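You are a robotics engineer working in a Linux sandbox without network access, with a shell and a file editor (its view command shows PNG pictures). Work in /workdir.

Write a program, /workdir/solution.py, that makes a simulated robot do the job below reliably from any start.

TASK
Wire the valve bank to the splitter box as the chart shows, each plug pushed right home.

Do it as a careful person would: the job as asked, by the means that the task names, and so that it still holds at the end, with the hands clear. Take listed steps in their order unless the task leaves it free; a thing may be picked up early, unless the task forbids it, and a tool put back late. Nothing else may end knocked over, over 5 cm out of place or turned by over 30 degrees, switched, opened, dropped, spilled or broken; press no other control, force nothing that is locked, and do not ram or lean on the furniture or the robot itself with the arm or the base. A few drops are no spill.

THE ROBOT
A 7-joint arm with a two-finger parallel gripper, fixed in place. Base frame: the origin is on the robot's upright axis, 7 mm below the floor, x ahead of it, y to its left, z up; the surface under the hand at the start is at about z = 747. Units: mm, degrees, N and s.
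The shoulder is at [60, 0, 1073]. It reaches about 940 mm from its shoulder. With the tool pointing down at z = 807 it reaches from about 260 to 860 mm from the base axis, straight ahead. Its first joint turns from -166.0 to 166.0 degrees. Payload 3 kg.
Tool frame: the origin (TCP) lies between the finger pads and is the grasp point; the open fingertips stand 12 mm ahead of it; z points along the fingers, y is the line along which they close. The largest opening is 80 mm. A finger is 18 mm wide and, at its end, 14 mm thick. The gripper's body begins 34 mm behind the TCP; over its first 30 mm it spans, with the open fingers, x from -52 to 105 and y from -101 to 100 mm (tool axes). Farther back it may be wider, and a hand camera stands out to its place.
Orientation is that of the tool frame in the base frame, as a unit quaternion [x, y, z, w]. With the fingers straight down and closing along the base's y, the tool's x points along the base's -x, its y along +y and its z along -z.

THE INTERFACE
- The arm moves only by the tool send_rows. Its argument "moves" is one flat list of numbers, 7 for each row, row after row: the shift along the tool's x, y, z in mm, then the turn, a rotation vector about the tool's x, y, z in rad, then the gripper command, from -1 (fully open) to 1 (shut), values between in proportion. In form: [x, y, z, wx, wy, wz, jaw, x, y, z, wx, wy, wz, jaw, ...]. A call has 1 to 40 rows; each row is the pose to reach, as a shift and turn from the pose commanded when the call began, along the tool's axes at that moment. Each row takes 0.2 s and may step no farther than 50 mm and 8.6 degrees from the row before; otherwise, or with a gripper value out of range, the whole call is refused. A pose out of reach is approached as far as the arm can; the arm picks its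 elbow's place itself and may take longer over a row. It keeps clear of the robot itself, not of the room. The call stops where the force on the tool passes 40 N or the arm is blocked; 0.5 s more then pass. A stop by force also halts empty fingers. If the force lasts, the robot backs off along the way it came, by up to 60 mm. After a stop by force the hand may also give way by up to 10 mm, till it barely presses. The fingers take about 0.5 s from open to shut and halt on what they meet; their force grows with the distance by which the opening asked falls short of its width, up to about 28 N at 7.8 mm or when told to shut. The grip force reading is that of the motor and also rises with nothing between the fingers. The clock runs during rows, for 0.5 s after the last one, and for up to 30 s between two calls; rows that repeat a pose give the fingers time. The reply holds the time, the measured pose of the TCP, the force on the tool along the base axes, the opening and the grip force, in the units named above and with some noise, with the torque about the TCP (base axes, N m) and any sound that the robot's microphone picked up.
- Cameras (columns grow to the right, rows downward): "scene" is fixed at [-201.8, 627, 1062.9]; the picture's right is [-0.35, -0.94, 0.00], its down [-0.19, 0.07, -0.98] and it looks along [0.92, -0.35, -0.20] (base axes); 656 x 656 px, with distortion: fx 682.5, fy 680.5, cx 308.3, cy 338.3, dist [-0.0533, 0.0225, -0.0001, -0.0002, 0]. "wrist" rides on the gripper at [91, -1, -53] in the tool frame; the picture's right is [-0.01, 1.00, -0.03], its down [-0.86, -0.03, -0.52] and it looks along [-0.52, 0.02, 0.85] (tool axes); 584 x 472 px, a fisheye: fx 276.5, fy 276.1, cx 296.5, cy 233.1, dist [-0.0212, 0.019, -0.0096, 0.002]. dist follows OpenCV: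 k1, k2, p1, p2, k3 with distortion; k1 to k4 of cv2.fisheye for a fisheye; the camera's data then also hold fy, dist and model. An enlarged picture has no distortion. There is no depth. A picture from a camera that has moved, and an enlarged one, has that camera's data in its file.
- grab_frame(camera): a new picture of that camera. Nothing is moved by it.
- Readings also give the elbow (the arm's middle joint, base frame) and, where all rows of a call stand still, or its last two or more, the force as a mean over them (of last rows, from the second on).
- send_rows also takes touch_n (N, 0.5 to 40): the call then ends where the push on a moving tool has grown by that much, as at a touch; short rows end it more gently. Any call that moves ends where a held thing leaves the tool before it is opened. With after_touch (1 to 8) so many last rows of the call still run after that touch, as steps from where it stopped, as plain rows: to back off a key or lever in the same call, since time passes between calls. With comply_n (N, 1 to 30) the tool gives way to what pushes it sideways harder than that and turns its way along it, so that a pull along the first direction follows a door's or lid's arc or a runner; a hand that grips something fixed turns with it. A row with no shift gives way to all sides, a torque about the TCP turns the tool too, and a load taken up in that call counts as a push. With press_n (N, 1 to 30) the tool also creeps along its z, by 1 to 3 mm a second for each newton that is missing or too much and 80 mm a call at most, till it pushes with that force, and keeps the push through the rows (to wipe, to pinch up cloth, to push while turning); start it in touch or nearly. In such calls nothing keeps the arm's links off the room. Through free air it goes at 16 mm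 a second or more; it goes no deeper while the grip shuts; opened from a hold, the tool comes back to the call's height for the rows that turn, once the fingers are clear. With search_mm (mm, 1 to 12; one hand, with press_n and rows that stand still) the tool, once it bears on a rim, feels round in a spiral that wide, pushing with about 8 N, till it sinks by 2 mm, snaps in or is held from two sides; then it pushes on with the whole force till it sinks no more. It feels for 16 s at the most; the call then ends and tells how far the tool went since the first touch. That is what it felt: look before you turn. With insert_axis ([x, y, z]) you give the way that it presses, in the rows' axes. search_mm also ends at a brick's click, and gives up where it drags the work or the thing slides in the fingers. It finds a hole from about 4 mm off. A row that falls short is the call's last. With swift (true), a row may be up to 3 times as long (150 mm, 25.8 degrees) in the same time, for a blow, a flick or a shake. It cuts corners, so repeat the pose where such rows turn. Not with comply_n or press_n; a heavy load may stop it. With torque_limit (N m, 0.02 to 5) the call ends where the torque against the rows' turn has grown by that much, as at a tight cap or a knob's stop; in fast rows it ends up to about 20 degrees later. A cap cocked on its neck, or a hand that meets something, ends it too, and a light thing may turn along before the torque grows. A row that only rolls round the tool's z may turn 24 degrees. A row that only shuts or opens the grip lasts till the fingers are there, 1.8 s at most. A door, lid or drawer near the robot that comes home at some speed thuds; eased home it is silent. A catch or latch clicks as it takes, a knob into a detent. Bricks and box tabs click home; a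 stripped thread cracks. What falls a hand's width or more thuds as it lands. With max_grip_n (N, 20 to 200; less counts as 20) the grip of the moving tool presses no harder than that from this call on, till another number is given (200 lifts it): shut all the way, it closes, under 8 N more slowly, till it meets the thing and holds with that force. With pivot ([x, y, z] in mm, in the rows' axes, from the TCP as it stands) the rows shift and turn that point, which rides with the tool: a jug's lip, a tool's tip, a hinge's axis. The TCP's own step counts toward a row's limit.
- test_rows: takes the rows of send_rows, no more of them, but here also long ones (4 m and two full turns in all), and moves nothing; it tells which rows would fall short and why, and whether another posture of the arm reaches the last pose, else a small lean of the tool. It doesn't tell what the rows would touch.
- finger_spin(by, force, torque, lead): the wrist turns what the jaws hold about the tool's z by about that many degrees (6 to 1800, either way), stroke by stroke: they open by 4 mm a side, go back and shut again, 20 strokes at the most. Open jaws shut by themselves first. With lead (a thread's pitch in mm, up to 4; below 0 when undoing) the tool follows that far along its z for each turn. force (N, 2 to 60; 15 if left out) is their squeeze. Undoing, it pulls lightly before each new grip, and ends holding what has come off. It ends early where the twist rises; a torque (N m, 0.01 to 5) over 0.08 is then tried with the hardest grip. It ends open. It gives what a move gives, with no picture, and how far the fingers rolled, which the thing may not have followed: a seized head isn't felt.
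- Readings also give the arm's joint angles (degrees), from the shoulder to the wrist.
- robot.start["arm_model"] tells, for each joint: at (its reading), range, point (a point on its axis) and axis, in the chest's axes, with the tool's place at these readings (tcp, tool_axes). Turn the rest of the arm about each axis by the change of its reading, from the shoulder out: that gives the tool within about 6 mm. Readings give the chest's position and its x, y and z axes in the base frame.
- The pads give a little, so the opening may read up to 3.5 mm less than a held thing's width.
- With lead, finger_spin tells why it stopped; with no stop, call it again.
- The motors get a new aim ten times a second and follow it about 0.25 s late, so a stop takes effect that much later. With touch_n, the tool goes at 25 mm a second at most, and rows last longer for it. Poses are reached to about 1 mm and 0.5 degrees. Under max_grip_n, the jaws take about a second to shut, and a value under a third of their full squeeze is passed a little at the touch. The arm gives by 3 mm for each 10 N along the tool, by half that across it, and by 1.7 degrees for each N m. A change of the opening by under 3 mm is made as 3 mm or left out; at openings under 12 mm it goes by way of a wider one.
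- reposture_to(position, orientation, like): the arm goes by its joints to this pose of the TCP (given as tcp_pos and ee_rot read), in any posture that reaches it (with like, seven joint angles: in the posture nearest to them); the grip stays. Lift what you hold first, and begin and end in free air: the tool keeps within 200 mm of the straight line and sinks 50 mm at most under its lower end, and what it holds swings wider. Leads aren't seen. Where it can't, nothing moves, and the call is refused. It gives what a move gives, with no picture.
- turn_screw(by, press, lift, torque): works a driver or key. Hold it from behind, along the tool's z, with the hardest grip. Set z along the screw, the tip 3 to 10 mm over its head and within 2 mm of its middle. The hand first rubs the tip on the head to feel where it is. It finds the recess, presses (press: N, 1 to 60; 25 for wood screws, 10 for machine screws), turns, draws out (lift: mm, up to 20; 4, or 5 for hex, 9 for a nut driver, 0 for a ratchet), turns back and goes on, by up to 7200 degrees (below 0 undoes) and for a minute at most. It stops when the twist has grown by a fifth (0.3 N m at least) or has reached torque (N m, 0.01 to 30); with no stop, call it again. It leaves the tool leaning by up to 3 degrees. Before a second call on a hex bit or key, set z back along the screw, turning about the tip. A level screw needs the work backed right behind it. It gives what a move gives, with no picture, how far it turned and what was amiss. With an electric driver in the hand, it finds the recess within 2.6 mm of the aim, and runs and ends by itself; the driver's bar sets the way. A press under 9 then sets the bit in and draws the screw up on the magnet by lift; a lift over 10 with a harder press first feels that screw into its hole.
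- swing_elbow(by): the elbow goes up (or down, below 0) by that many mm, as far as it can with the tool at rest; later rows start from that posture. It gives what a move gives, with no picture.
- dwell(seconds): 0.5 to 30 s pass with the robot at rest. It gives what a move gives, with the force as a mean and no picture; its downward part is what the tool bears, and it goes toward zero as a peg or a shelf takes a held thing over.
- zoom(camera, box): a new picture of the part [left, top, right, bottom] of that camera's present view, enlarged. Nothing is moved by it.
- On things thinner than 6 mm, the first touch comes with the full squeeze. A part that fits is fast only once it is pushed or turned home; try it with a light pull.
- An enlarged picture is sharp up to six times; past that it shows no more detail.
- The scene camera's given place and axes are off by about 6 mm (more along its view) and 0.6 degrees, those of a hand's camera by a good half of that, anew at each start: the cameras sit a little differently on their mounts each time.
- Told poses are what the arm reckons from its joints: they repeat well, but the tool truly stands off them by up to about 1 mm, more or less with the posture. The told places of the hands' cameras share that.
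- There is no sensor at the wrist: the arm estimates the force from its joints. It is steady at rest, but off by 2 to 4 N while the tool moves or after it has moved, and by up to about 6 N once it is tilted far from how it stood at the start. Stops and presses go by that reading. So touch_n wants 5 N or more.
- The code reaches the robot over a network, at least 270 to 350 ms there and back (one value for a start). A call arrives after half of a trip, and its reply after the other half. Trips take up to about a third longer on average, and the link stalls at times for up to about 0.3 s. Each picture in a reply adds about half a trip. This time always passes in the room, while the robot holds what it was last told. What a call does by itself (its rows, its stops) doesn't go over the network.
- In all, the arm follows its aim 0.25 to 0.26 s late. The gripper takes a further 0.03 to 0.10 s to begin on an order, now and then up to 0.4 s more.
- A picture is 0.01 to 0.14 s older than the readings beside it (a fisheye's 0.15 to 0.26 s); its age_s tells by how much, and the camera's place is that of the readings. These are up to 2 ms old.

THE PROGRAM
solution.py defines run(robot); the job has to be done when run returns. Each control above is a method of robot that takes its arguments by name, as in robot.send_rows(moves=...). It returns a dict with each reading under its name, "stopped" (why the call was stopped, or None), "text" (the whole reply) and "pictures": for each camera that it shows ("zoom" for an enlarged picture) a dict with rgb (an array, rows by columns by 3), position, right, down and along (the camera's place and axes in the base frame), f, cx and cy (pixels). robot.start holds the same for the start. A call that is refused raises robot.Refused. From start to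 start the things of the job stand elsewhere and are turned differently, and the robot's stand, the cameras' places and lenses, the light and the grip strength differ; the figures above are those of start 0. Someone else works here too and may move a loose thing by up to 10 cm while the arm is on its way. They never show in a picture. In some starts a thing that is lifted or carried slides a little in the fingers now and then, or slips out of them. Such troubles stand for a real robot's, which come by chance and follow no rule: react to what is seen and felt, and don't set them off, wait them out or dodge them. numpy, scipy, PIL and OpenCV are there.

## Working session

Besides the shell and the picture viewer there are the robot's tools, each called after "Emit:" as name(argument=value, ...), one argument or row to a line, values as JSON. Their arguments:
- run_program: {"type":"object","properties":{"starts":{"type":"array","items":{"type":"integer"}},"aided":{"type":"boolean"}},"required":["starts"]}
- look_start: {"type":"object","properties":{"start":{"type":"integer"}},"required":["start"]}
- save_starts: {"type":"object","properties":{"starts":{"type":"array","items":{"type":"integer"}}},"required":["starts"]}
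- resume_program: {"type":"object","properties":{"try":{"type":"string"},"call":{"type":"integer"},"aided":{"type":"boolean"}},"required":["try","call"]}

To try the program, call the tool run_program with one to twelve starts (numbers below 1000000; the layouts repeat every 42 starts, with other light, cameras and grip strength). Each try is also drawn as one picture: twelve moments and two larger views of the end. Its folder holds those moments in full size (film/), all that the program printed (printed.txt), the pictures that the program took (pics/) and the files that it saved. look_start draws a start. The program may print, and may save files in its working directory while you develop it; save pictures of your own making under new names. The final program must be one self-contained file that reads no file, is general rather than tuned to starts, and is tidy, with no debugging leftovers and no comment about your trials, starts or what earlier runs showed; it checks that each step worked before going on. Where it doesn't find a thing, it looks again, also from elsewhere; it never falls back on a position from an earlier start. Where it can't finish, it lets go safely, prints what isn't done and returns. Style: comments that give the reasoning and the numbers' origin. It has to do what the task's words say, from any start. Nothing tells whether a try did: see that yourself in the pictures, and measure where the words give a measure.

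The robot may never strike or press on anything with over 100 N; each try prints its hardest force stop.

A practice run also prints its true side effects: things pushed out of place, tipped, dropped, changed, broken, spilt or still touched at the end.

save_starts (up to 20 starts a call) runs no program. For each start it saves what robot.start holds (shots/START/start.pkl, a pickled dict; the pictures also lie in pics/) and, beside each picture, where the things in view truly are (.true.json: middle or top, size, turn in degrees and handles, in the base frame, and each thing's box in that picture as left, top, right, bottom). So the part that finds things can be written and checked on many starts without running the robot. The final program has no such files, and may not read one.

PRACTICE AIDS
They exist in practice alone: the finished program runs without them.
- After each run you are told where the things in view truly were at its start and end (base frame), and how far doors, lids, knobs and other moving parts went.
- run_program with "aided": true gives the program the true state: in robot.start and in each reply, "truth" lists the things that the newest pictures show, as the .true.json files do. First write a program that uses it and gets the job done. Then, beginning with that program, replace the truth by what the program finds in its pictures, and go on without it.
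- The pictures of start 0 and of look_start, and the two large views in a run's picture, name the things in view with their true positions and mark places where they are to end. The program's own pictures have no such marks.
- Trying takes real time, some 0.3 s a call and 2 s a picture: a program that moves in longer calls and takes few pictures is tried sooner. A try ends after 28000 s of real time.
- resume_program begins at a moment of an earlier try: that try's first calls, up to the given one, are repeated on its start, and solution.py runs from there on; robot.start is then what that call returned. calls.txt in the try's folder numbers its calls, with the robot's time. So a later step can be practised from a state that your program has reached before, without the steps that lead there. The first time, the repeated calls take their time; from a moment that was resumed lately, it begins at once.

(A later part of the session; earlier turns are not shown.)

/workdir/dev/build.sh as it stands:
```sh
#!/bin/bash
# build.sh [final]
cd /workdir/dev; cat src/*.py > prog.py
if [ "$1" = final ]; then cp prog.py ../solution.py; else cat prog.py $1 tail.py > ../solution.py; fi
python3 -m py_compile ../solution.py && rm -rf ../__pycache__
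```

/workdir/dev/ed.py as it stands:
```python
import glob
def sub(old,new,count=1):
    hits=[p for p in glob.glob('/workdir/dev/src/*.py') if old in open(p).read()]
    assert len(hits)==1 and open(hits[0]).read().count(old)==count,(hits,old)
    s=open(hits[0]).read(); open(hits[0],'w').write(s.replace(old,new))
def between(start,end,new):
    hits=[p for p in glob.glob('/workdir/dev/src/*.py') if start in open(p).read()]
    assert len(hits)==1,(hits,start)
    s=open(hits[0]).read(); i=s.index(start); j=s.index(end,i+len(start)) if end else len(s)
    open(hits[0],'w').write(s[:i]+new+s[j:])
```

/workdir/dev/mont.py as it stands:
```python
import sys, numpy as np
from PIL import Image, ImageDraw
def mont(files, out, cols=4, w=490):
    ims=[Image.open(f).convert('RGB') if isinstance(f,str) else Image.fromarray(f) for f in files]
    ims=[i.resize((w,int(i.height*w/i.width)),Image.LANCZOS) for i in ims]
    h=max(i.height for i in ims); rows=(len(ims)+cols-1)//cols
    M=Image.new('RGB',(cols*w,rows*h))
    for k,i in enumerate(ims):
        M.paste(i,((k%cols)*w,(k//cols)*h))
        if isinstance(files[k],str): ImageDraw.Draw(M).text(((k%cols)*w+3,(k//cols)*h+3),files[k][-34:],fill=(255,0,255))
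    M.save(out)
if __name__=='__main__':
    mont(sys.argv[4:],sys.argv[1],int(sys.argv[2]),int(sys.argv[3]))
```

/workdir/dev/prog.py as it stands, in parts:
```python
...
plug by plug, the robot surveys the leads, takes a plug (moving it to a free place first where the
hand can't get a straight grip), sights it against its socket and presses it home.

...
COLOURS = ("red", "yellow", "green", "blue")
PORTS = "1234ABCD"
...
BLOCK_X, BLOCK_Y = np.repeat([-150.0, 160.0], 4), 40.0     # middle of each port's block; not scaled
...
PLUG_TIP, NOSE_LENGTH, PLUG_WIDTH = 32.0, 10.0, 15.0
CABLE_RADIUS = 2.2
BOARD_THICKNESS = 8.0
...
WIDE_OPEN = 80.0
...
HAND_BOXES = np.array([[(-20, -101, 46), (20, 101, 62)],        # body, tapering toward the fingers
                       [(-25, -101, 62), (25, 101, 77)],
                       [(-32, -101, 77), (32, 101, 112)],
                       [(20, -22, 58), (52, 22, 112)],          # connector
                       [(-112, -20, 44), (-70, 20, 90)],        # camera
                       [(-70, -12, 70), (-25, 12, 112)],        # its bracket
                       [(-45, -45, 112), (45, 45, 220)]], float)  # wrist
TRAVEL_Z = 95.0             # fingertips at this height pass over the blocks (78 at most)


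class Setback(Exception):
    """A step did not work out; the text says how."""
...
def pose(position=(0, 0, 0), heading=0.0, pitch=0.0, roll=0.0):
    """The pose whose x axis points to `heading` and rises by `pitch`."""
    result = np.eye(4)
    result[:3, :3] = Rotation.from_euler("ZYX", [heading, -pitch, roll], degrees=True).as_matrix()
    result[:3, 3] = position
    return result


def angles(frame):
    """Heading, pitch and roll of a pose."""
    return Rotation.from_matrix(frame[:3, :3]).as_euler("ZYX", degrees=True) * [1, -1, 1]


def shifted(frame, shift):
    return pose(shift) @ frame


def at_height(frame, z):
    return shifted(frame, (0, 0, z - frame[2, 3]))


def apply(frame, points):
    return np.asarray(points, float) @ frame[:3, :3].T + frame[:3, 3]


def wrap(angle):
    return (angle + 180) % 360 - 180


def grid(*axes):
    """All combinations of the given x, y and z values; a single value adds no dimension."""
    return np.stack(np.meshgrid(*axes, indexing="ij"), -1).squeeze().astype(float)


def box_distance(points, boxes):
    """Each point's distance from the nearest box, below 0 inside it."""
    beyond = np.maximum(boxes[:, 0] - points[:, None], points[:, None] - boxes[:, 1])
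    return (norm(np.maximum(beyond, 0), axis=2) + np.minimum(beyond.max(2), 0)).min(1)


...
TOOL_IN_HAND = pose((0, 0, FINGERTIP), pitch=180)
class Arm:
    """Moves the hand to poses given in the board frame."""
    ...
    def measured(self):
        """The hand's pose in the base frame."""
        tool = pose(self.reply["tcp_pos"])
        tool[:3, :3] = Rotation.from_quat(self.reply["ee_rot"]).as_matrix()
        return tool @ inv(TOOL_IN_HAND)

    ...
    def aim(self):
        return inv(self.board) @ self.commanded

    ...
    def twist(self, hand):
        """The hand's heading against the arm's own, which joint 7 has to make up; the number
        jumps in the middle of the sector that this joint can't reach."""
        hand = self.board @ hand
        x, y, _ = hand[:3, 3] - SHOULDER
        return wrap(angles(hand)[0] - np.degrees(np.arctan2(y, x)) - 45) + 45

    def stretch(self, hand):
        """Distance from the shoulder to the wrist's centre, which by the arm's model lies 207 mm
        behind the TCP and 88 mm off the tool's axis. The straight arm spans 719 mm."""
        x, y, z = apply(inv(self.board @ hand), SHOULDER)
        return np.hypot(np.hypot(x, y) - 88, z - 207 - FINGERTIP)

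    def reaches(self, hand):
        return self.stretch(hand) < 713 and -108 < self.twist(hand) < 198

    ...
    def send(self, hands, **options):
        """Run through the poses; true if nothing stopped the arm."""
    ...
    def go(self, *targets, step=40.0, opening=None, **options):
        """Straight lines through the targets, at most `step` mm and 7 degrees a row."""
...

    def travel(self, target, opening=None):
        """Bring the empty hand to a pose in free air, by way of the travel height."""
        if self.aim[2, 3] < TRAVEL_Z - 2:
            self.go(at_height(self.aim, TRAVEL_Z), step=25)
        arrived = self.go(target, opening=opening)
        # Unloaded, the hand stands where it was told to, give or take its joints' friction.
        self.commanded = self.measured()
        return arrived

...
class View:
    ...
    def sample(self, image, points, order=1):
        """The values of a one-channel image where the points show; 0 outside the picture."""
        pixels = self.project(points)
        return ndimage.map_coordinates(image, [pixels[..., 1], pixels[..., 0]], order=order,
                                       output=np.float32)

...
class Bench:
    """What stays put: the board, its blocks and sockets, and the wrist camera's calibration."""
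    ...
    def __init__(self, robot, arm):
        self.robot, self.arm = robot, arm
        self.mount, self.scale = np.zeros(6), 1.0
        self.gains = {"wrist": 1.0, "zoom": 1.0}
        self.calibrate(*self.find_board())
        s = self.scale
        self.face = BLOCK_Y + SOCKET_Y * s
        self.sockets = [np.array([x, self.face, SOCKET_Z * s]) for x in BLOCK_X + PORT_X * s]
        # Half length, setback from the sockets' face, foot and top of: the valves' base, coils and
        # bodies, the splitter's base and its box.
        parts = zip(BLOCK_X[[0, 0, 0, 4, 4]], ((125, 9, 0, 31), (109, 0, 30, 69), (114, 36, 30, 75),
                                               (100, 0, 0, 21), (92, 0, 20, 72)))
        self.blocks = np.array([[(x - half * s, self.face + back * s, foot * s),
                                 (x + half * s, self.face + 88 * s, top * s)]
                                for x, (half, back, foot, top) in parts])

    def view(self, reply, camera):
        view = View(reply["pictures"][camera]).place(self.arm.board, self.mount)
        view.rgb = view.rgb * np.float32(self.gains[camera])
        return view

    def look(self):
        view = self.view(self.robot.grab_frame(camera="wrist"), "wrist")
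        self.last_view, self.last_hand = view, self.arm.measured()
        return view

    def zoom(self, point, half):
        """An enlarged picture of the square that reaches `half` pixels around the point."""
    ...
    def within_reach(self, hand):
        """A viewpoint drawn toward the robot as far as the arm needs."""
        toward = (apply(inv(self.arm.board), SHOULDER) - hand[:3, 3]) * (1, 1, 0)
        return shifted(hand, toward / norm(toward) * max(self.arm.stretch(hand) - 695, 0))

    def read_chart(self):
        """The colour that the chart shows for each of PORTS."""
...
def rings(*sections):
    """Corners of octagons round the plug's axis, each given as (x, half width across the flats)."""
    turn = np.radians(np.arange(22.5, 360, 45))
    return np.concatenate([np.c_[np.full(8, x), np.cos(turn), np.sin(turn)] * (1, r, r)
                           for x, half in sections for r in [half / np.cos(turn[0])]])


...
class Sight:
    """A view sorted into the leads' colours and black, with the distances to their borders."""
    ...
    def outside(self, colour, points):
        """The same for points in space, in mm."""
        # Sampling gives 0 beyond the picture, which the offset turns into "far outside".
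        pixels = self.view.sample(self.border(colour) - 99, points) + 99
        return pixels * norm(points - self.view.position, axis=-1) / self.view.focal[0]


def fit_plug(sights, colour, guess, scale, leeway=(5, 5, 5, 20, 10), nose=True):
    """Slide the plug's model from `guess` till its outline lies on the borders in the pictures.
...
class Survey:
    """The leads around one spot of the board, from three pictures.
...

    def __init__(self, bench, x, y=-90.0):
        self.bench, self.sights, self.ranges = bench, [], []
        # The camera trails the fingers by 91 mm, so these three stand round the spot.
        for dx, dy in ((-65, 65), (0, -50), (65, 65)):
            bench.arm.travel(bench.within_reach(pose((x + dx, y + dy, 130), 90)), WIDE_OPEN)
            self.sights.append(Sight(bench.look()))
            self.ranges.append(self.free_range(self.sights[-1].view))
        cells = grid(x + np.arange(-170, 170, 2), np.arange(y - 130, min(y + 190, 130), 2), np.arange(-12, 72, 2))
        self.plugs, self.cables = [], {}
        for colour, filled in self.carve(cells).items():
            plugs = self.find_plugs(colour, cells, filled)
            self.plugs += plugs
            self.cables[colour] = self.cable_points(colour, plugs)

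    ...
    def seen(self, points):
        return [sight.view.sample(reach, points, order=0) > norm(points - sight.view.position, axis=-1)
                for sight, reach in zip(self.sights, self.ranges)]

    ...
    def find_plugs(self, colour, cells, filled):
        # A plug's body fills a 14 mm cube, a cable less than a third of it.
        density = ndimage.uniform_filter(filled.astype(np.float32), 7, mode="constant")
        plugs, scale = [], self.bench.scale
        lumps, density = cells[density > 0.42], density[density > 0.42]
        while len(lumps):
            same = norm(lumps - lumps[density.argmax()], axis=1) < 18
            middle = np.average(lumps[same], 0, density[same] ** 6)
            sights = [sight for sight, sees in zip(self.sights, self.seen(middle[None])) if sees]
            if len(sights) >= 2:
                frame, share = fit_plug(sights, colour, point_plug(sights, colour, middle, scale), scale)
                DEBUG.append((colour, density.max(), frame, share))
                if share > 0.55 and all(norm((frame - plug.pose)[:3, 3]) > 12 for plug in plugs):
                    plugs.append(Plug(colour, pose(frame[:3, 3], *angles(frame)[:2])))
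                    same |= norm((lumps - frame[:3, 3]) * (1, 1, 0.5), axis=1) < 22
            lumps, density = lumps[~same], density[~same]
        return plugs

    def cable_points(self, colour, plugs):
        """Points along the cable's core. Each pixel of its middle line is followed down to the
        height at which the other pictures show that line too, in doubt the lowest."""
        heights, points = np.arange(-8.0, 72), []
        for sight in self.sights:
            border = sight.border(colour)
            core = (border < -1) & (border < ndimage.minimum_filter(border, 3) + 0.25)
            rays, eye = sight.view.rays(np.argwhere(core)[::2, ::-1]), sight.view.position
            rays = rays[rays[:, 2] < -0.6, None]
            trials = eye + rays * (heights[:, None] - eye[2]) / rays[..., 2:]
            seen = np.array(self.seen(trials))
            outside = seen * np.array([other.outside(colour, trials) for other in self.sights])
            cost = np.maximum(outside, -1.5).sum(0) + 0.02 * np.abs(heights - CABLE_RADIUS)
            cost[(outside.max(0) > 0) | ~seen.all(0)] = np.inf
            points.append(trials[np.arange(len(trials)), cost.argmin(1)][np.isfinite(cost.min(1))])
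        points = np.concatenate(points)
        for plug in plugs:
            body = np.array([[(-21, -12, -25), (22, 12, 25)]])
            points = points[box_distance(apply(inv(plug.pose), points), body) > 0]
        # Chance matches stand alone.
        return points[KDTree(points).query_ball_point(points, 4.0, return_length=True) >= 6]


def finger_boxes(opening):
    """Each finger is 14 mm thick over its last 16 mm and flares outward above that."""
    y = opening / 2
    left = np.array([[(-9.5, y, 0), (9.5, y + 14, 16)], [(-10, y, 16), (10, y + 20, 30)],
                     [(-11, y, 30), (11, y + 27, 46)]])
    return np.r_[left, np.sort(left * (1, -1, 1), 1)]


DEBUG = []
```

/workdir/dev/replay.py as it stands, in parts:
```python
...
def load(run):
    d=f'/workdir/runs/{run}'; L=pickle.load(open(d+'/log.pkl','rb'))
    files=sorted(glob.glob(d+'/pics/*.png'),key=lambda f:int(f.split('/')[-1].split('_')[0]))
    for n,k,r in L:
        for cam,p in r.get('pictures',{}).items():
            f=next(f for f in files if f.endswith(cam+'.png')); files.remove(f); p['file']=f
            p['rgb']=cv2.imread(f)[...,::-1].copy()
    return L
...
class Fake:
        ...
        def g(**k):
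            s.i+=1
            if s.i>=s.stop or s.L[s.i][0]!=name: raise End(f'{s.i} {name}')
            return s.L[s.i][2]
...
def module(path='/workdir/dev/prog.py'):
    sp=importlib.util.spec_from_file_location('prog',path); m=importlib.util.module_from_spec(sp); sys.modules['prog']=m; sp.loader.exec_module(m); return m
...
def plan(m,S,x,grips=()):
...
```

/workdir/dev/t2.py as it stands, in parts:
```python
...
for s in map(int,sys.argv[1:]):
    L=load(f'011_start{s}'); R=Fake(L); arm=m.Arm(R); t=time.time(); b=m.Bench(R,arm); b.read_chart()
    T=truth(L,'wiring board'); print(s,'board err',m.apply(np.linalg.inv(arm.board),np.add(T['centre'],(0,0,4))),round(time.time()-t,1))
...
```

View /tmp/m.png

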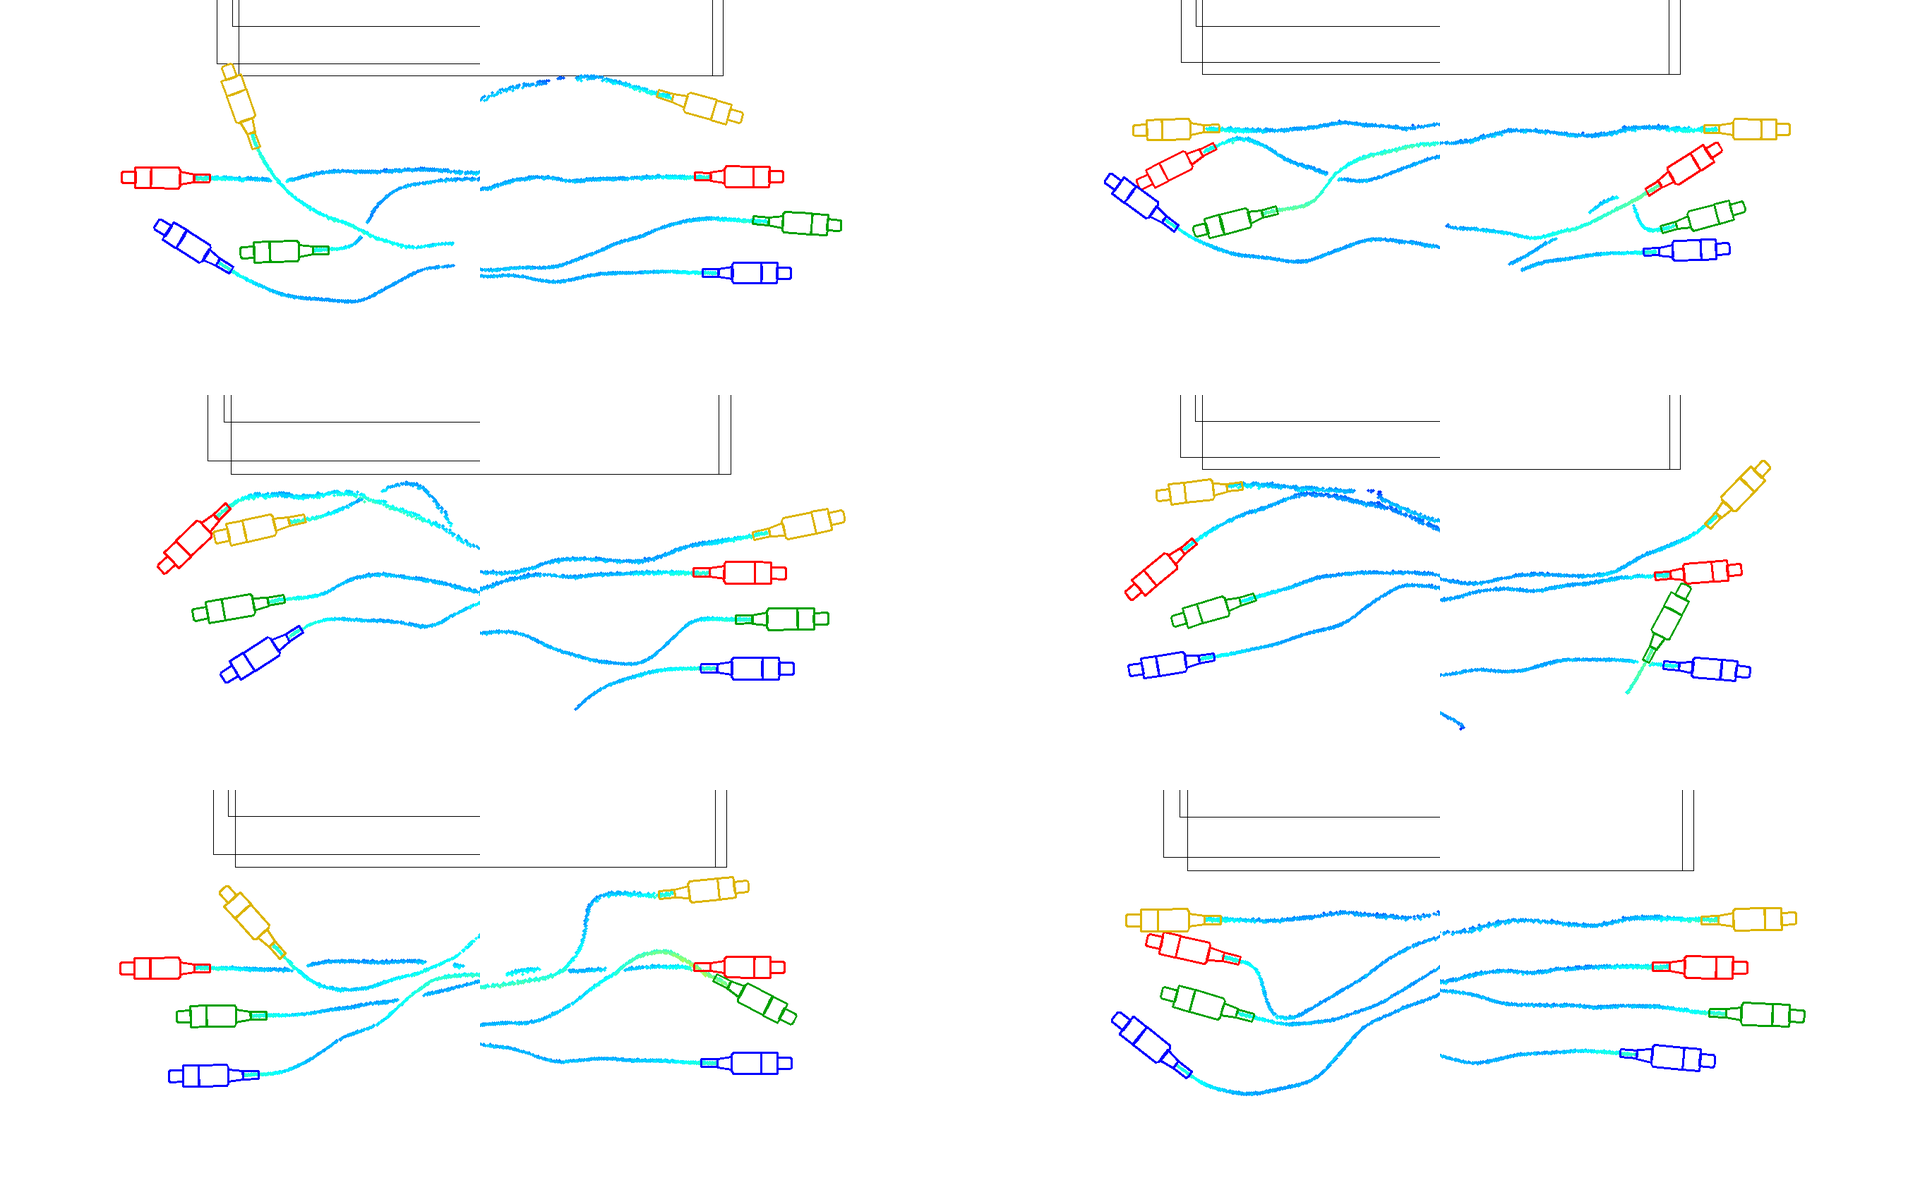

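```bash
cd /workdir/dev; cat > src/f_plan.py <<'EOF'
# ---------------------------------------------------------------------------------- planning grips

# `kind` is "straight" for a grip to plug in with, "pinch" for one that only serves to move the
# plug, "rake" for shut fingers set down behind it.
Grip = namedtuple("Grip", "cost kind hand opening")


def plug_points(frame, scale):
    """Points all over a plug's surface."""
    sections = [(x, np.interp(x, (-21, -10.6, -10.5, 22, 22.1), (3, 4.4, 7.5, 7.5, 4.2)))
                for x in np.arange(-20.5, PLUG_TIP + 0.1, 2.5)]
    return apply(frame, rings(*sections) * scale)


def floor_height(points):
    """The board is 800 x 320 mm; 3 mm are added for the doubt about its edge."""
    return np.where((np.abs(points[..., :2]) < (403, 163)).all(-1), 0.0, -BOARD_THICKNESS)


def clearance(hand, boxes, points):
    return box_distance(apply(inv(hand), points), boxes).min(initial=99.0)


class Planner:
    """Ways to take hold of one plug among the blocks and the other leads."""

    def __init__(self, survey, plug, port, failed):
        self.bench, self.arm, self.scale = survey.bench, survey.bench.arm, survey.bench.scale
        self.plug, self.port, self.failed = plug, port, failed
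        self.middle = plug.pose[:3, 3]
        nothing = [np.empty((0, 3))]
        self.fixed = np.concatenate([self.bench.block_points] + [plug_points(seat, self.scale)
                                                                 for seat in self.bench.seated.values()])
        self.plugs = np.concatenate(nothing + [plug_points(other.pose, self.scale)
                                               for other in survey.plugs if other is not plug])
        self.cables = np.concatenate([survey.cables[colour] for colour in COLOURS if colour != plug.colour])
        self.own_cable = survey.cables[plug.colour]
        self.own = np.r_[plug_points(plug.pose, self.scale), self.own_cable]

    def has_room(self, hand, opening):
        """Whether the arm reaches the pose, 2.5 mm clear of all that is fixed."""
        corners = apply(hand, np.concatenate([grid(*box.T).reshape(-1, 3) for box in HAND_BOXES]))
        near = self.fixed[norm(self.fixed - hand[:3, 3], axis=1) < 160]
        return (self.arm.reaches(hand) and corners[:, 2].min() > 5
                and clearance(hand, np.r_[HAND_BOXES, finger_boxes(opening)], near) > 2.5)

    def crowding(self, hand, opening):
        """A cost for the other leads in the hand's way, and for grips that failed before."""
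        fingers = finger_boxes(opening)[:3]
        fingers[:, 0, 1] = -fingers[:, 1, 1]        # with the space that they sweep in closing
        plug_gap = clearance(hand, np.r_[fingers, HAND_BOXES], self.plugs)
        near = self.cables[norm(self.cables - hand[:3, 3], axis=1) < 70]
        cable_gap = clearance(hand, fingers, near) - CABLE_RADIUS
        # The hand's body may bend an arching cable down a little.
        bend = CABLE_RADIUS - clearance(hand, HAND_BOXES, self.cables[::4])
        repeats = sum(norm((hand - old)[:3, 3]) < 7 and norm((hand - old)[:3, 0]) < 0.3 for old in self.failed)
        return (3 * max(1.5 - plug_gap, 0) ** 2 + 1.5 * max(0.5 - cable_gap, 0) ** 2 + 0.3 * max(bend, 0)
                + 12 * repeats)

    def best(self, grips):
        """The cheapest of the grips that the hand can make, with its full cost; else None."""
        best, limit = None, 60
        for grip in sorted(grips, key=lambda grip: grip.cost):
            if grip.cost >= limit:
                break
            cost = grip.cost + self.crowding(grip.hand, grip.opening)
            if cost < limit and self.has_room(grip.hand, grip.opening):
                best, limit = grip._replace(cost=cost), cost
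        return best

    @staticmethod
    def hand_at(point, heading, pitch, depth):
        """The hand with its fingertips `depth` beyond the point, or as low as the floor allows."""
        hand = pose(point, heading, pitch) @ pose((0, 0, -depth))
        tips = apply(hand, grid([-9.5, 9.5], [-28, 28], [0]))
        return shifted(hand, (0, 0, max((floor_height(tips) + 0.8 - tips[..., 2]).max(), 0)))

    def straight(self):
        """Grips on the body with the tip pointing away from the camera. Leaning a little toward
        the tip gives the camera the best view of it; a shallow grip stays above flat cables."""
        heading, pitch, _ = angles(self.plug.pose)
        for along, lean, depth in itertools.product((0, -4, 4, 8), range(-20, 21, 5), (6, 3.5)):
            hand = self.hand_at(apply(self.plug.pose, (along, 0, 0)), heading, pitch + lean, depth)
            if self.has_room(self.bench.seat(self.port) @ inv(self.plug.pose) @ hand, LET_GO):
                cost = 0.15 * abs(along) + 0.08 * abs(lean + 5) + 0.8 * (6 - depth)
                yield Grip(cost, "straight", hand, PLUG_WIDTH * self.scale + 9)
                yield Grip(cost + 1.5, "straight", hand, PLUG_WIDTH * self.scale + 4.5)

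    def pinches(self):
        """Grips anywhere from the nose to the start of the cable, also askew or from the front."""
        heading = angles(self.plug.pose)[0]
        spots = [(cost, apply(self.plug.pose, (along * self.scale, 0, 0)), heading)
                 for cost, along in ((0, 0), (1, -10), (1, 12), (2, 22), (2, -22), (4, 32))]
        last, distance = spots[4][1], norm(self.own_cable - self.middle, axis=1)
        for back in (35, 48, 61):
            ring = self.own_cable[(np.abs(distance - back) < 3) & (norm(self.own_cable - last, axis=1) < 22)]
            if len(ring):
                x, y, _ = last - ring.mean(0)
                last = ring.mean(0)
                spots.append((back / 8, last, np.degrees(np.arctan2(y, x))))
        for (cost, point, heading), skew, flip, pitch, depth in itertools.product(
                spots, range(-40, 41, 20), (0, 180), range(-45, 16, 15), (6, 2.5)):
            hand = self.hand_at(point, heading + skew + flip, pitch, depth)
            x, y, _ = np.abs(apply(inv(hand), self.own)).T
            opening = max(2 * y[(x < 10) & (y < 25)].max(initial=0) + 5, 12.5)
            cost += 12 + 0.005 * skew ** 2 + flip / 90 + 0.06 * abs(pitch) + 0.6 * (6 - depth)
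            yield Grip(cost, "pinch", hand, opening)

    def rakes(self):
        """Places for the shut fingertips behind the plug. Leaning far out over the front, the hand
        gets them right up to a block's foot."""
        for along, behind, height, heading, pitch in itertools.product(
                (8, -18, 25), (21, 16, 11, 6), (1, 6, 11), range(0, 360, 15), (-48, -35, -20, 0, 15)):
            point = apply(self.plug.pose, (along, 0, 0)) + (0, behind, 0)
            hand = shifted(self.hand_at(point, heading, pitch, 7), (0, 0, height))
            if -108 < self.arm.twist(hand) < 198:
                overlap = max(-clearance(hand, finger_boxes(0), self.own[:176]), 0)
                cost = 28 + 0.1 * abs(along - 8) + 0.5 * height + 0.04 * abs(pitch) + 3 * overlap
                yield Grip(cost, "rake", hand, 0.0)

    def grip(self, plug_in=True):
        """The best grip of any kind; with `plug_in` off, the best that only moves the plug."""
        found = []
        for grips, enough in ((self.straight, 13), (self.pinches, 30), (self.rakes, 0))[not plug_in:]:
            found += filter(None, [self.best(grips())])
            if any(grip.cost < enough for grip in found):
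                break
        return min(found, key=lambda grip: grip.cost, default=None)

    def burden(self):
        """0 to 1: how near the plug another lead lies on top of this one."""
        if not len(self.cables):
            return 0.0
        gap, nearest = KDTree(self.own[:, :2]).query(self.cables[:, :2])
        above = self.cables[(gap < 7) & (np.abs(self.cables[:, 2] - self.own[nearest, 2] - 8) < 5.5)]
        distance = np.sort(norm(above - self.middle, axis=1))
        return max(1 - distance[3] / 130, 0) if len(distance) > 3 else 0.0

    def free_place(self, hand):
        """Where the hand, now holding the lead, should go to lay the plug down in the open."""
        side, held = np.sign(BLOCK_X[self.port]), inv(self.plug.pose) @ hand
        others = KDTree(np.r_[self.plugs, self.cables, self.fixed][:, :2])
        places = []
        for x, y, turn in itertools.product(range(60, 341, 20), range(-220, -50, 15), range(-15, 61, 15)):
            place = pose((side * x, y, PLUG_WIDTH * self.scale / 2 + 1), 90 - side * (90 - turn))
            room = others.query(apply(place, grid([-15, 0, 15, 30], [0], [0]))[:, :2])[0].min()
            on_edge = abs(y + 163) < 16
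            # Drawing the plug outward would drag the lead's other end along.
            cost = (0.04 * norm(place[:3, 3] - self.middle) + 0.06 * max(x - side * self.middle[0], 0)
                    + 0.03 * abs(wrap(angles(place)[0] - angles(self.plug.pose)[0])) + 8 * on_edge - min(room, 32))
            if norm(place[:3, 3] - self.middle) > 20:
                places.append((cost, place))
        for _, place in sorted(places, key=lambda item: item[0]):
            target = place @ held
            target = self.hand_at(target[:3, 3], *angles(target)[:2], 0)
            if self.has_room(target, 30) and all(self.has_room(place @ pose((-6, 0, -6), turn), 30)
                                                 for turn in (-12, 12)):
                return target
        return None


EOF
cat > src/g_job.py <<'EOF'
# ----------------------------------------------------------------------------------------- the job

def find_socket(view, socket, scale):
    """The middle of the socket that is expected at `socket`: a dark bore in a lighter rim."""
    offsets = np.arange(-10, 10.01, 0.1)
    patch = np.log(view.sample(view.grey, socket + grid(offsets, [0], offsets)) + 15)
    distance = norm(grid(offsets[35:-35], offsets[35:-35]), axis=-1)
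    matches = []
    for radius in np.arange(4.4, 5.7, 0.1) * scale:
        rim, bore = (np.exp(-((distance - r) / 0.25) ** 2) for r in (radius, radius - 0.7))
        match = cv2.matchTemplate(patch, np.float32(rim / rim.sum() - bore / bore.sum()), cv2.TM_CCORR)
        i, j = np.unravel_index(match.argmax(), match.shape)
        matches.append((match[i, j], 0.1 * i - 3.5, 0.1 * j - 3.5, radius / scale))
    contrast, x, z, radius = max(matches)
    print("  rim", round(contrast, 2), round(x, 1), round(z, 1), round(radius, 2))  # DEV
    return socket + (x, 0, z) if contrast > 0.1 else socket


class Job:
    MOST_ROUNDS = 45        # eight would do if nothing got in the way

    def __init__(self, robot, arm):
        self.arm = arm
        self.bench = Bench(robot, arm)
        self.chart = self.bench.read_chart()
        self.tip = np.array([PLUG_TIP * self.bench.scale, 0, 0])
        self.tries = Counter()      # by port
        self.failed = []            # hand poses of grips that came to nothing
        self.last_seen = {}         # by port: where its plug is thought to lie

    def open_ports(self):
        return [port for port in range(8) if port not in self.bench.seated]

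    def name(self, port):
        return f"{self.chart[port]} plug for port {PORTS[port]}"

    def work(self):
        for _ in range(self.MOST_ROUNDS):
            try:
                self.take_turn()
            except (Setback, self.arm.robot.Refused) as setback:
                print(f"Setback: {setback}")
                self.let_go()
            if "pop" in " ".join(self.arm.sounds) or not self.open_ports():
                self.inspect()
            self.arm.sounds.clear()
            if not self.open_ports():
                return

    def urgency(self, port):
        """Low for the port to do next. Inner ports come first: that leaves each lead slack for its
        other end, and a plug in an outermost port juts out over those still lying on the board."""
        return 0.05 * abs(self.bench.sockets[port][0]) + 20 * (port in (0, 7)) + 3 * self.tries[port]

    def take_turn(self):
        """Survey one side, then seat the plug there that is best to take, or move it clear."""
        first = min(self.open_ports(), key=self.urgency)
        self.tries[first] += 1
        survey = self.search(first)
        options = []
        for port in self.open_ports():
            plug = self.plug_for(port, survey)
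            if plug and BLOCK_X[port] == BLOCK_X[first]:
                self.last_seen[port] = plug.pose[:3, 3]
                planner = Planner(survey, plug, port, self.failed)
                grip = planner.grip()
                print("  option", self.name(port), plug.pose[:3, 3].round(), angles(plug.pose)[:2].round(), round(planner.burden(), 2), grip and (grip.kind, round(grip.cost, 1), angles(grip.hand)[:2].round()))  # DEV
                if grip:
                    cost = grip.cost + 12 * planner.burden() + self.urgency(port) - 3 * (port == first)
                    options.append((cost, planner, grip))
        if not options:
            raise Setback(f"no way to take the {self.name(first)}")
        _, planner, grip = min(options, key=lambda option: option[0])
        port, plug = planner.port, planner.plug
        self.tries[first] -= 1
        self.tries[port] += 1
        print("DO", self.name(port), grip.kind)  # DEV
        found = self.check_place(plug, grip)
        self.failed.append(grip.hand)
        grip = grip._replace(hand=found @ inv(plug.pose) @ grip.hand)
        if grip.kind == "straight":
            self.plug_in(port, found, grip)
        elif grip.kind == "pinch":
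            self.move_clear(planner, grip)
        else:
            self.rake(grip)

    def plug_for(self, port, survey):
        """The loose plug of the port's colour that lies most toward the port's side."""
        side, colour = np.sign(BLOCK_X[port]), self.chart[port]
        both_loose = sum(self.chart[other] == colour for other in self.open_ports()) == 2
        loose = [plug for plug in survey.plugs if plug.colour == colour
                 and not (both_loose and side * plug.pose[0, 3] < -100)
                 and all(norm((plug.pose - seat)[:3, 3]) > 14 for seat in self.bench.seated.values())]
        return max(loose, key=lambda plug: side * plug.pose[0, 3], default=None)

    def search(self, port):
        """A survey with the port's plug near its middle. The leads are a little longer than the row
        of blocks, so the first look is at that row's end."""
        side = np.sign(BLOCK_X[port])
        spots = [self.last_seen.get(port, (255 * side, -90))[:2]]
        spots += [(x * side, y) for x, y in ((255, -90), (110, -90), (220, -220), (360, -20), (0, -200), (-110, -90))]
        for x, y in spots:
            survey = Survey(self.bench, x, -90 if -160 < y < -30 else y - 30 * (y > -30))
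            plug = self.plug_for(port, survey)
            if plug and norm(plug.pose[:2, 3] - survey.spot) > 100:
                survey = Survey(self.bench, plug.pose[0, 3], plug.pose[1, 3] - 20)
                plug = self.plug_for(port, survey)
            if plug:
                return survey
        raise Setback(f"the {self.name(port)} was not found")

    def check_place(self, plug, grip):
        """A last look from above the grip, as the lead may have been moved since the survey."""
        above = pose((*grip.hand[:2, 3], TRAVEL_Z), angles(grip.hand)[0], max(angles(grip.hand)[1], 0))
        self.arm.travel(self.bench.within_reach(above), grip.opening)
        found, share = fit_plug([Sight(self.bench.look())], plug.colour, plug.pose, self.bench.scale,
                                leeway=(2, 3, 0.05, 5, 0.2))
        print("  check", round(share, 2), (inv(plug.pose) @ found)[:3, 3].round(1), angles(inv(plug.pose) @ found).round(1))  # DEV
        if share < 0.4 or norm((found - plug.pose)[:3, 3]) > 4:
            raise Setback(f"the {plug.colour} plug is no longer where it was")
        return found

    def reach_down(self, grip):
        """Lower the fingers by feel over the last 35 mm, where the hand is down among the blocks."""
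        arm = self.arm
        arm.go(at_height(grip.hand, max(grip.hand[2, 3] + 35, 75)), shifted(grip.hand, (0, 0, 35)), step=25)
        if arm.steer(shifted(grip.hand, (0, 0, 18)), step=5, touch_n=8):
            arm.steer(grip.hand, step=3, touch_n=8)
        miss = (arm.hand - grip.hand)[:3, 3]
        print("  down", miss.round(1), arm.force.round(), arm.width, arm.reply["stopped"])  # DEV
        if norm(miss) > (8 if grip.kind == "rake" else 3):
            raise Setback("the fingers met something on the way down")

    def take(self, grip):
        self.reach_down(grip)
        self.arm.grip(0.0)
        # The pads give, so the body reads about 1 mm under its width; 8 % more across its corners.
        width = PLUG_WIDTH * self.bench.scale
        least, most = (width - 3, width + 1.5) if grip.kind == "straight" else (1, grip.opening)
        print("  width", self.arm.width, round(width, 1))  # DEV
        if not least < self.arm.width < most:
            self.arm.grip(grip.opening)
            raise Setback("the fingers did not close on the plug alone")

    def carry(self, *targets):
        if not self.arm.go(*targets, step=15) or self.arm.width < 1:
            print("  carry", self.arm.reply["text"])  # DEV
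            raise Setback("the lead slipped out or caught on something on the way")

    def move_clear(self, planner, grip):
        target = planner.free_place(grip.hand)
        if target is None:
            raise Setback(f"no free place for the {self.name(planner.port)}")
        self.take(grip)
        self.last_seen[planner.port] = target[:3, 3]
        # From 50 mm up the hand's body clears the blocks, and the plug the other leads.
        height = max(self.arm.aim[2, 3] + 10, 50)
        self.carry(at_height(self.arm.aim, height), at_height(target, height), shifted(target, (0, 0, 20)))
        self.arm.go(target, step=4, touch_n=8)
        self.arm.grip(self.arm.width + 12)

    def rake(self, grip):
        """Draw the plug toward the front till the hand's whole width has room beside the blocks."""
        self.reach_down(grip)
        start = shifted(self.arm.aim, (0, 0, 0.5))
        self.arm.go(shifted(start, (0, min(-115 - start[1, 3], -40), 0)), step=5, touch_n=12)

    def plug_in(self, port, found, grip):
        arm, seat = self.arm, self.bench.seat(port)
        self.take(grip)
        # Closing has centred the plug between the pads and turned it along them.
        held = inv(arm.hand) @ found
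        held = pose(held[:3, 3] * (1, 0, 1), 0, angles(held)[1])
        in_socket = norm((found - seat)[:3, 3]) < 8
        if not in_socket:
            self.last_seen[port] = (found[:3, 3] + seat[:3, 3]) / 2
            before = seat @ pose((-45, 0, 0)) @ inv(held)
            self.carry(at_height(arm.aim, CARRY_Z), at_height(before, CARRY_Z))
            self.last_seen[port] = before[:3, 3]
            for feel in (False, False, True, True):
                held, seat = self.sight(port, held)
                if self.enter(held, seat, feel):
                    break
            else:
                raise Setback(f"the {self.name(port)} did not find its socket")
        home = self.press_home(held, seat)
        arm.grip(LET_GO)
        if not home:
            raise Setback(f"the {self.name(port)} did not go right home")
        self.bench.seated[port] = seat
        self.inspect([port])

    def sight(self, port, held):
        """Hold the plug just short of and below its socket, where one enlarged picture shows both.
        Returns the plug's pose in the hand, where it may have slid, and its pose when seated."""
        bench = self.bench
        for _ in range(3):
            near = bench.seat(port) @ pose((-NOSE_LENGTH - 14, 0, -7))
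            self.carry(near @ inv(held))
            view = bench.zoom(apply(near, (14, 0, 3)), 70)
            guess = self.arm.hand @ held
            fits = [fit_plug([sight], self.chart[port], guess @ pose((slide, 0, 0), 0, tilt), bench.scale,
                             leeway=(3, 1, 3, 0.3, 5), nose=False)
                    for sight in [Sight(view)] for slide, tilt in ((0, 0),)]
            found, share = max(fits, key=lambda fit: fit[1])
            print("  sight", round(share, 2), (inv(guess) @ found)[:3, 3].round(2), angles(inv(guess) @ found).round(1), "tip", (apply(found, self.tip) - apply(guess, self.tip)).round(2), self.arm.width)  # DEV
            if share < 0.5:
                raise Setback(f"the {self.name(port)} does not sit in the fingers as it should")
            held = inv(self.arm.hand) @ found
            if norm(apply(found, self.tip) - apply(guess, self.tip)) < 4:
                break
        socket = find_socket(view, bench.sockets[port], bench.scale)
        seat = shifted(bench.seat(port), socket - bench.sockets[port])
        hand = seat @ inv(held)
        if self.arm.stretch(hand) > 717 or clearance(hand, np.r_[HAND_BOXES, finger_boxes(LET_GO)], bench.block_points) < 1:
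            raise Setback(f"the {self.name(port)} has slid too far in the fingers")
        return held, seat

    def shortfall(self, held, seat):
        """How far the held plug still is from being home."""
        return (apply(seat, self.tip) - apply(self.arm.hand @ held, self.tip))[1]

    def push(self, force):
        """Advance till the plug is pressed with about this force. The arm is a spring of under
        6 N/mm here, so steps sized by that never overshoot into its 40 N stop."""
        arm = self.arm
        for _ in range(12):
            missing = min(force + arm.force[1], 36 - norm(arm.force))
            if missing < 2 or not arm.go(shifted(arm.aim, (0, min(missing / 6, 3), 0)), step=1.5):
                break
            print("    push", (arm.hand[:3, 3]).round(1), arm.force.round(), arm.sounds[-1])  # DEV

    def ease(self):
        """Take the push off without pulling."""
        arm = self.arm
        arm.go(shifted(arm.aim, (0, min(arm.hand[1, 3] - arm.aim[1, 3] + 0.5, 0), 0)), step=3)

    def enter(self, held, seat, feel):
        """Put the nose into the socket, with `feel` searching round it; back off if that fails."""
        arm, nose = self.arm, NOSE_LENGTH * self.bench.scale

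        def hand_at(depth):
            return seat @ pose((depth - nose, 0, 0)) @ inv(held)

        for depth in (-8, -4, -1.5):
            arm.steer(hand_at(depth), apply(held, self.tip), step=4)
            print("    tip", (apply(arm.hand @ held, self.tip) - apply(seat, self.tip)).round(2), arm.force.round())  # DEV
        if feel:
            axis = (inv(TOOL_IN_HAND) @ held)[:3, 0]
            arm.send([arm.aim] * 10, press_n=12, search_mm=4, insert_axis=[float(value) for value in axis])
            arm.commanded = arm.measured()
            print("    feel", arm.reply["stopped"], (apply(arm.hand @ held, self.tip) - apply(seat, self.tip)).round(2))  # DEV
        else:
            arm.steer(hand_at(2), apply(held, self.tip), step=1.5)
        # Under 15 N even a tight plug sinks by 4 mm; one that stands on the rim stays put.
        self.push(15)
        print("  enter", round(nose - self.shortfall(held, seat), 1))  # DEV
        if nose - self.shortfall(held, seat) > 2.5:
            return True
        arm.go(hand_at(-8), step=4)
        return False

    def press_home(self, held, seat):
        """Press till the plug has snapped in and its collar bears on the block."""
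        for force in (24, 33):
            self.push(force)
            snapped = "snap" in " ".join(self.arm.sounds)
            if snapped and self.shortfall(held, seat) < 0.5:
                break
        shortfall = self.shortfall(held, seat)
        print("  home", snapped, round(shortfall, 2), self.arm.force.round())  # DEV
        self.ease()
        print("  eased", round(self.shortfall(held, seat), 2), self.arm.force.round())  # DEV
        return shortfall < (2.0 if snapped else 0.5)

    def inspect(self, ports=None):
        """Look at seated plugs from above; one that isn't home counts as open again."""
        bench = self.bench
        for port in ports or sorted(bench.seated):
            seat = bench.seated[port]
            self.arm.travel(bench.within_reach(pose((*seat[:2, 3], TRAVEL_Z + 30), 90)), WIDE_OPEN)
            found, share = fit_plug([Sight(bench.zoom(seat[:3, 3], 60))], self.chart[port], seat, bench.scale,
                                    leeway=(5, 2, 0.02, 3, 0.2), nose=False)
            print("  inspect", PORTS[port], round(share, 2), (found - seat)[:3, 3].round(2))  # DEV
            if share < 0.4 or (seat - found)[1, 3] > 1.8:
                print(f"The {self.name(port)} is not home.")
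                del bench.seated[port]
                self.last_seen[port] = seat[:3, 3]

    def let_go(self):
        """Lay down whatever is held, well in front of the blocks, and lift the hand clear."""
        arm = self.arm
        if arm.opening == 0 and arm.width > 1:
            if arm.hand[2, 3] > 25:
                clear = shifted(arm.aim, (0, min(-120 - arm.aim[1, 3], 0), 0))
                arm.go(clear, step=10, touch_n=15)
                arm.go(Planner.hand_at(arm.aim[:3, 3] * (1, 1, 0), *angles(clear)[:2], -2), step=5, touch_n=8)
            arm.grip(arm.width + 12)
        arm.travel(at_height(arm.aim, TRAVEL_Z + 60))


def run(robot):
    try:
        job = Job(robot, Arm(robot))
    except (Setback, robot.Refused) as setback:
        print(f"Nothing is wired: {setback}")
        return
    job.work()
    job.let_go()
    left = [job.name(port) for port in job.open_ports()]
    print(f"Not done: {', '.join(left)}." if left else "All eight plugs are home.")
EOF
python3 - <<'EOF'
from ed import *
sub("cost[(outside.max(0) > 0) | ~seen.all(0)] = np.inf","cost[(outside.max(0) > 0) | (seen.sum(0) < np.where(heights < 10, 2, 3))] = np.inf")
sub("""    def __init__(self, bench, x, y=-90.0):
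        self.bench, self.sights, self.ranges = bench, [], []""","""    def __init__(self, bench, x, y=-90.0):
        self.bench, self.spot, self.sights, self.ranges = bench, (x, y), [], []""")
sub("""for x, (half, back, foot, top) in parts])
""","""for x, (half, back, foot, top) in parts])
        lattices = [grid(*(np.linspace(a, b, int((b - a) / 7) + 2) for a, b in box.T)) for box in self.blocks]
        self.block_points = np.concatenate([face.reshape(-1, 3) for points in lattices
                                            for face in (points[[0, -1]], points[:, 0], points[:, :, -1])])
        self.seated = {}        # by port: the pose of the plug in it

    def seat(self, port):
        \"\"\"The pose of a plug that is home: its nose in the socket, its collar on the face.\"\"\"
        return pose(self.sockets[port], 90) @ pose(((NOSE_LENGTH - PLUG_TIP) * self.scale, 0, 0))
""")
sub("""    def travel(self""","""    def steer(self, target, point=(0, 0, 0), **options):
        \"\"\"A short, exact move: makes up for how far `point` of the hand now lags its command.\"\"\"
        return self.go(shifted(target, apply(self.aim, point) - apply(self.hand, point)), **options)

    def travel(self""")
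sub("""(78 at most)
""","""(78 at most)
CARRY_Z = 72.0              # and at this one, with a plug, over the seated plugs (60 at most)
LET_GO = 25.0               # an opening that frees a plug and spares its neighbours
""")
sub("""

DEBUG = []
""","\n\n")
sub("                DEBUG.append((colour, density.max(), frame, share))\n","")
EOF
sed -i 's|then cp prog.py ../solution.py|then grep -v "# DEV$" prog.py > ../solution.py|' build.sh; ./build.sh
cat > t3.py <<'EOF'
from replay import *; import time
m=module(); ims=[]
for s in map(int,sys.argv[1:]):
    L=load(f'011_start{s}'); R=Fake(L); arm=m.Arm(R); b=m.Bench(R,arm); ch=b.read_chart()
    for x in (-255,255):
        S=m.Survey(b,x); G=[]; out=[]
        for p in S.plugs:
            port=ch.index(p.colour,4*(x>0)); t=time.time(); P=m.Planner(S,p,port,[]); g=P.grip()
            if g is None: out.append(f'{p.colour} NONE'); continue
            rel=np.linalg.inv(p.pose)@g.hand
            if g.kind!='straight':
                G.append(g); h=P.free_place(g.hand); G.append(g._replace(hand=h))
            out.append(f'{p.colour[0]} {g.kind} {g.cost:.1f} b{P.burden():.1f} x{rel[0,3]:.0f} {m.angles(rel)[:2].round()} {time.time()-t:.1f}s')
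        print(s,' | '.join(out)); ims.append(plan(m,S,x,G))
mont(ims[:12],"/tmp/m.png",4,480)
EOF
python3 t3.py 12 24 4 5 13 17 18 25
```

```text
12 r straight 0.0 b0.4 x-1 [ 0. -5.] 0.2s | y pinch 15.9 b0.0 x-8 [-20.  18.] 0.9s | g straight 0.6 b0.6 x-5 [ 0. -5.] 0.2s | b straight 0.0 b0.0 x-1 [-0. -5.] 0.2s
12 r straight 0.4 b0.0 x-1 [ -0. -10.] 0.2s | y pinch 17.8 b0.0 x19 [-20. -30.] 0.9s | g straight 0.0 b0.0 x-1 [ 0. -5.] 0.1s | b straight 0.0 b0.0 x-1 [ 0. -5.] 0.1s
24 r pinch 17.7 b0.6 x7 [ 21. -47.] 0.6s | y pinch 16.0 b0.0 x30 [ 0. -1.] 0.6s | g straight 9.8 b0.0 x-6 [  0. -20.] 0.3s | b pinch 14.0 b0.0 x-21 [0. 2.] 0.5s
24 r pinch 20.0 b0.0 x0 [40.  3.] 1.0s | y straight 0.0 b0.0 x-1 [ 0. -5.] 0.1s | g pinch 16.0 b0.6 x21 [20. -1.] 0.5s | b pinch 18.0 b0.0 x-48 [-1. -1.] 0.6s
4 r pinch 14.8 b0.0 x9 [  0. -30.] 0.6s | y rake 32.8 b0.5 x5 [ 94. -35.] 2.8s | g straight 0.8 b0.0 x-2 [  0. -15.] 0.2s | b straight 0.6 b0.0 x3 [-0. -5.] 0.2s
4 r pinch 15.9 b0.0 x23 [0. 1.] 0.6s | y straight 0.0 b0.0 x-1 [-0. -5.] 0.1s | g straight 0.8 b0.0 x3 [-0. -5.] 0.1s | b straight 0.0 b0.0 x-1 [ 0. -5.] 0.1s
5 r pinch 12.9 b0.1 x-2 [  0. -15.] 0.6s | y pinch 17.8 b0.0 x18 [ 20. -30.] 1.0s | g straight 0.4 b0.0 x-1 [  0. -10.] 0.2s | b straight 1.5 b0.0 x-1 [ 0. -5.] 0.2s
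5 r straight 12.5 b0.5 x3 [  0. -10.] 0.2s | y pinch 21.9 b0.0 x-8 [41. 18.] 0.9s | g straight 0.0 b0.0 x-1 [-0. -5.] 0.1s | b straight 0.0 b0.7 x-1 [-0. -5.] 0.1s
13 r straight 0.0 b0.3 x-1 [ 0. -5.] 0.2s | y pinch 17.8 b0.0 x3 [160. -31.] 1.1s | g straight 0.0 b0.0 x-1 [ 0. -5.] 0.2s | b straight 0.0 b0.0 x-1 [ 0. -5.] 0.2s
13 r pinch 28.7 b0.9 x35 [-139.  -46.] 1.1s | yellow NONE | g pinch 14.0 b0.0 x22 [-0.  5.] 0.4s | b straight 0.4 b0.0 x0 [-0. -0.] 0.1s
17 r pinch 20.9 b0.0 x-47 [-42.  13.] 0.9s | y pinch 16.0 b0.0 x34 [-0.  0.] 0.6s | g pinch 14.9 b0.0 x2 [-20.  17.] 0.8s | b straight 0.0 b0.0 x-1 [ 0. -5.] 0.2s
17 r straight 0.8 b0.0 x-2 [ -0. -15.] 0.2s | y straight 0.0 b0.0 x-1 [ 0. -5.] 0.1s | g straight 0.0 b0.0 x-1 [ 0. -5.] 0.2s | b straight 0.0 b0.0 x-1 [-0. -5.] 0.2s
18 r straight 0.6 b0.0 x3 [ 0. -5.] 0.2s | y straight 2.7 b0.0 x-2 [  0. -20.] 0.3s | g straight 0.0 b0.0 x-1 [-0. -5.] 0.2s | b straight 0.0 b0.2 x-1 [ 0. -5.] 0.2s
18 r pinch 18.2 b0.9 x-38 [  1. -29.] 0.6s | y straight 0.8 b0.0 x1 [0. 5.] 0.1s | g straight 0.6 b0.4 x3 [-0. -5.] 0.1s | b straight 0.0 b0.0 x-1 [ 0. -5.] 0.1s
25 r straight 0.0 b0.1 x-1 [ 0. -5.] 0.2s | y pinch 20.9 b0.0 x27 [ 20. -29.] 1.3s | g rake 28.5 b0.0 x12 [-109.   -0.] 2.3s | b pinch 14.0 b0.0 x21 [-0.  3.] 0.5s
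25 r rake 32.1 b0.8 x20 [-29. -47.] 2.2s | y pinch 17.8 b0.0 x18 [-19. -25.] 0.7s | g pinch 14.0 b0.4 x21 [0. 2.] 0.5s | b straight 0.0 b0.5 x-1 [ 0. -5.] 0.1s
```

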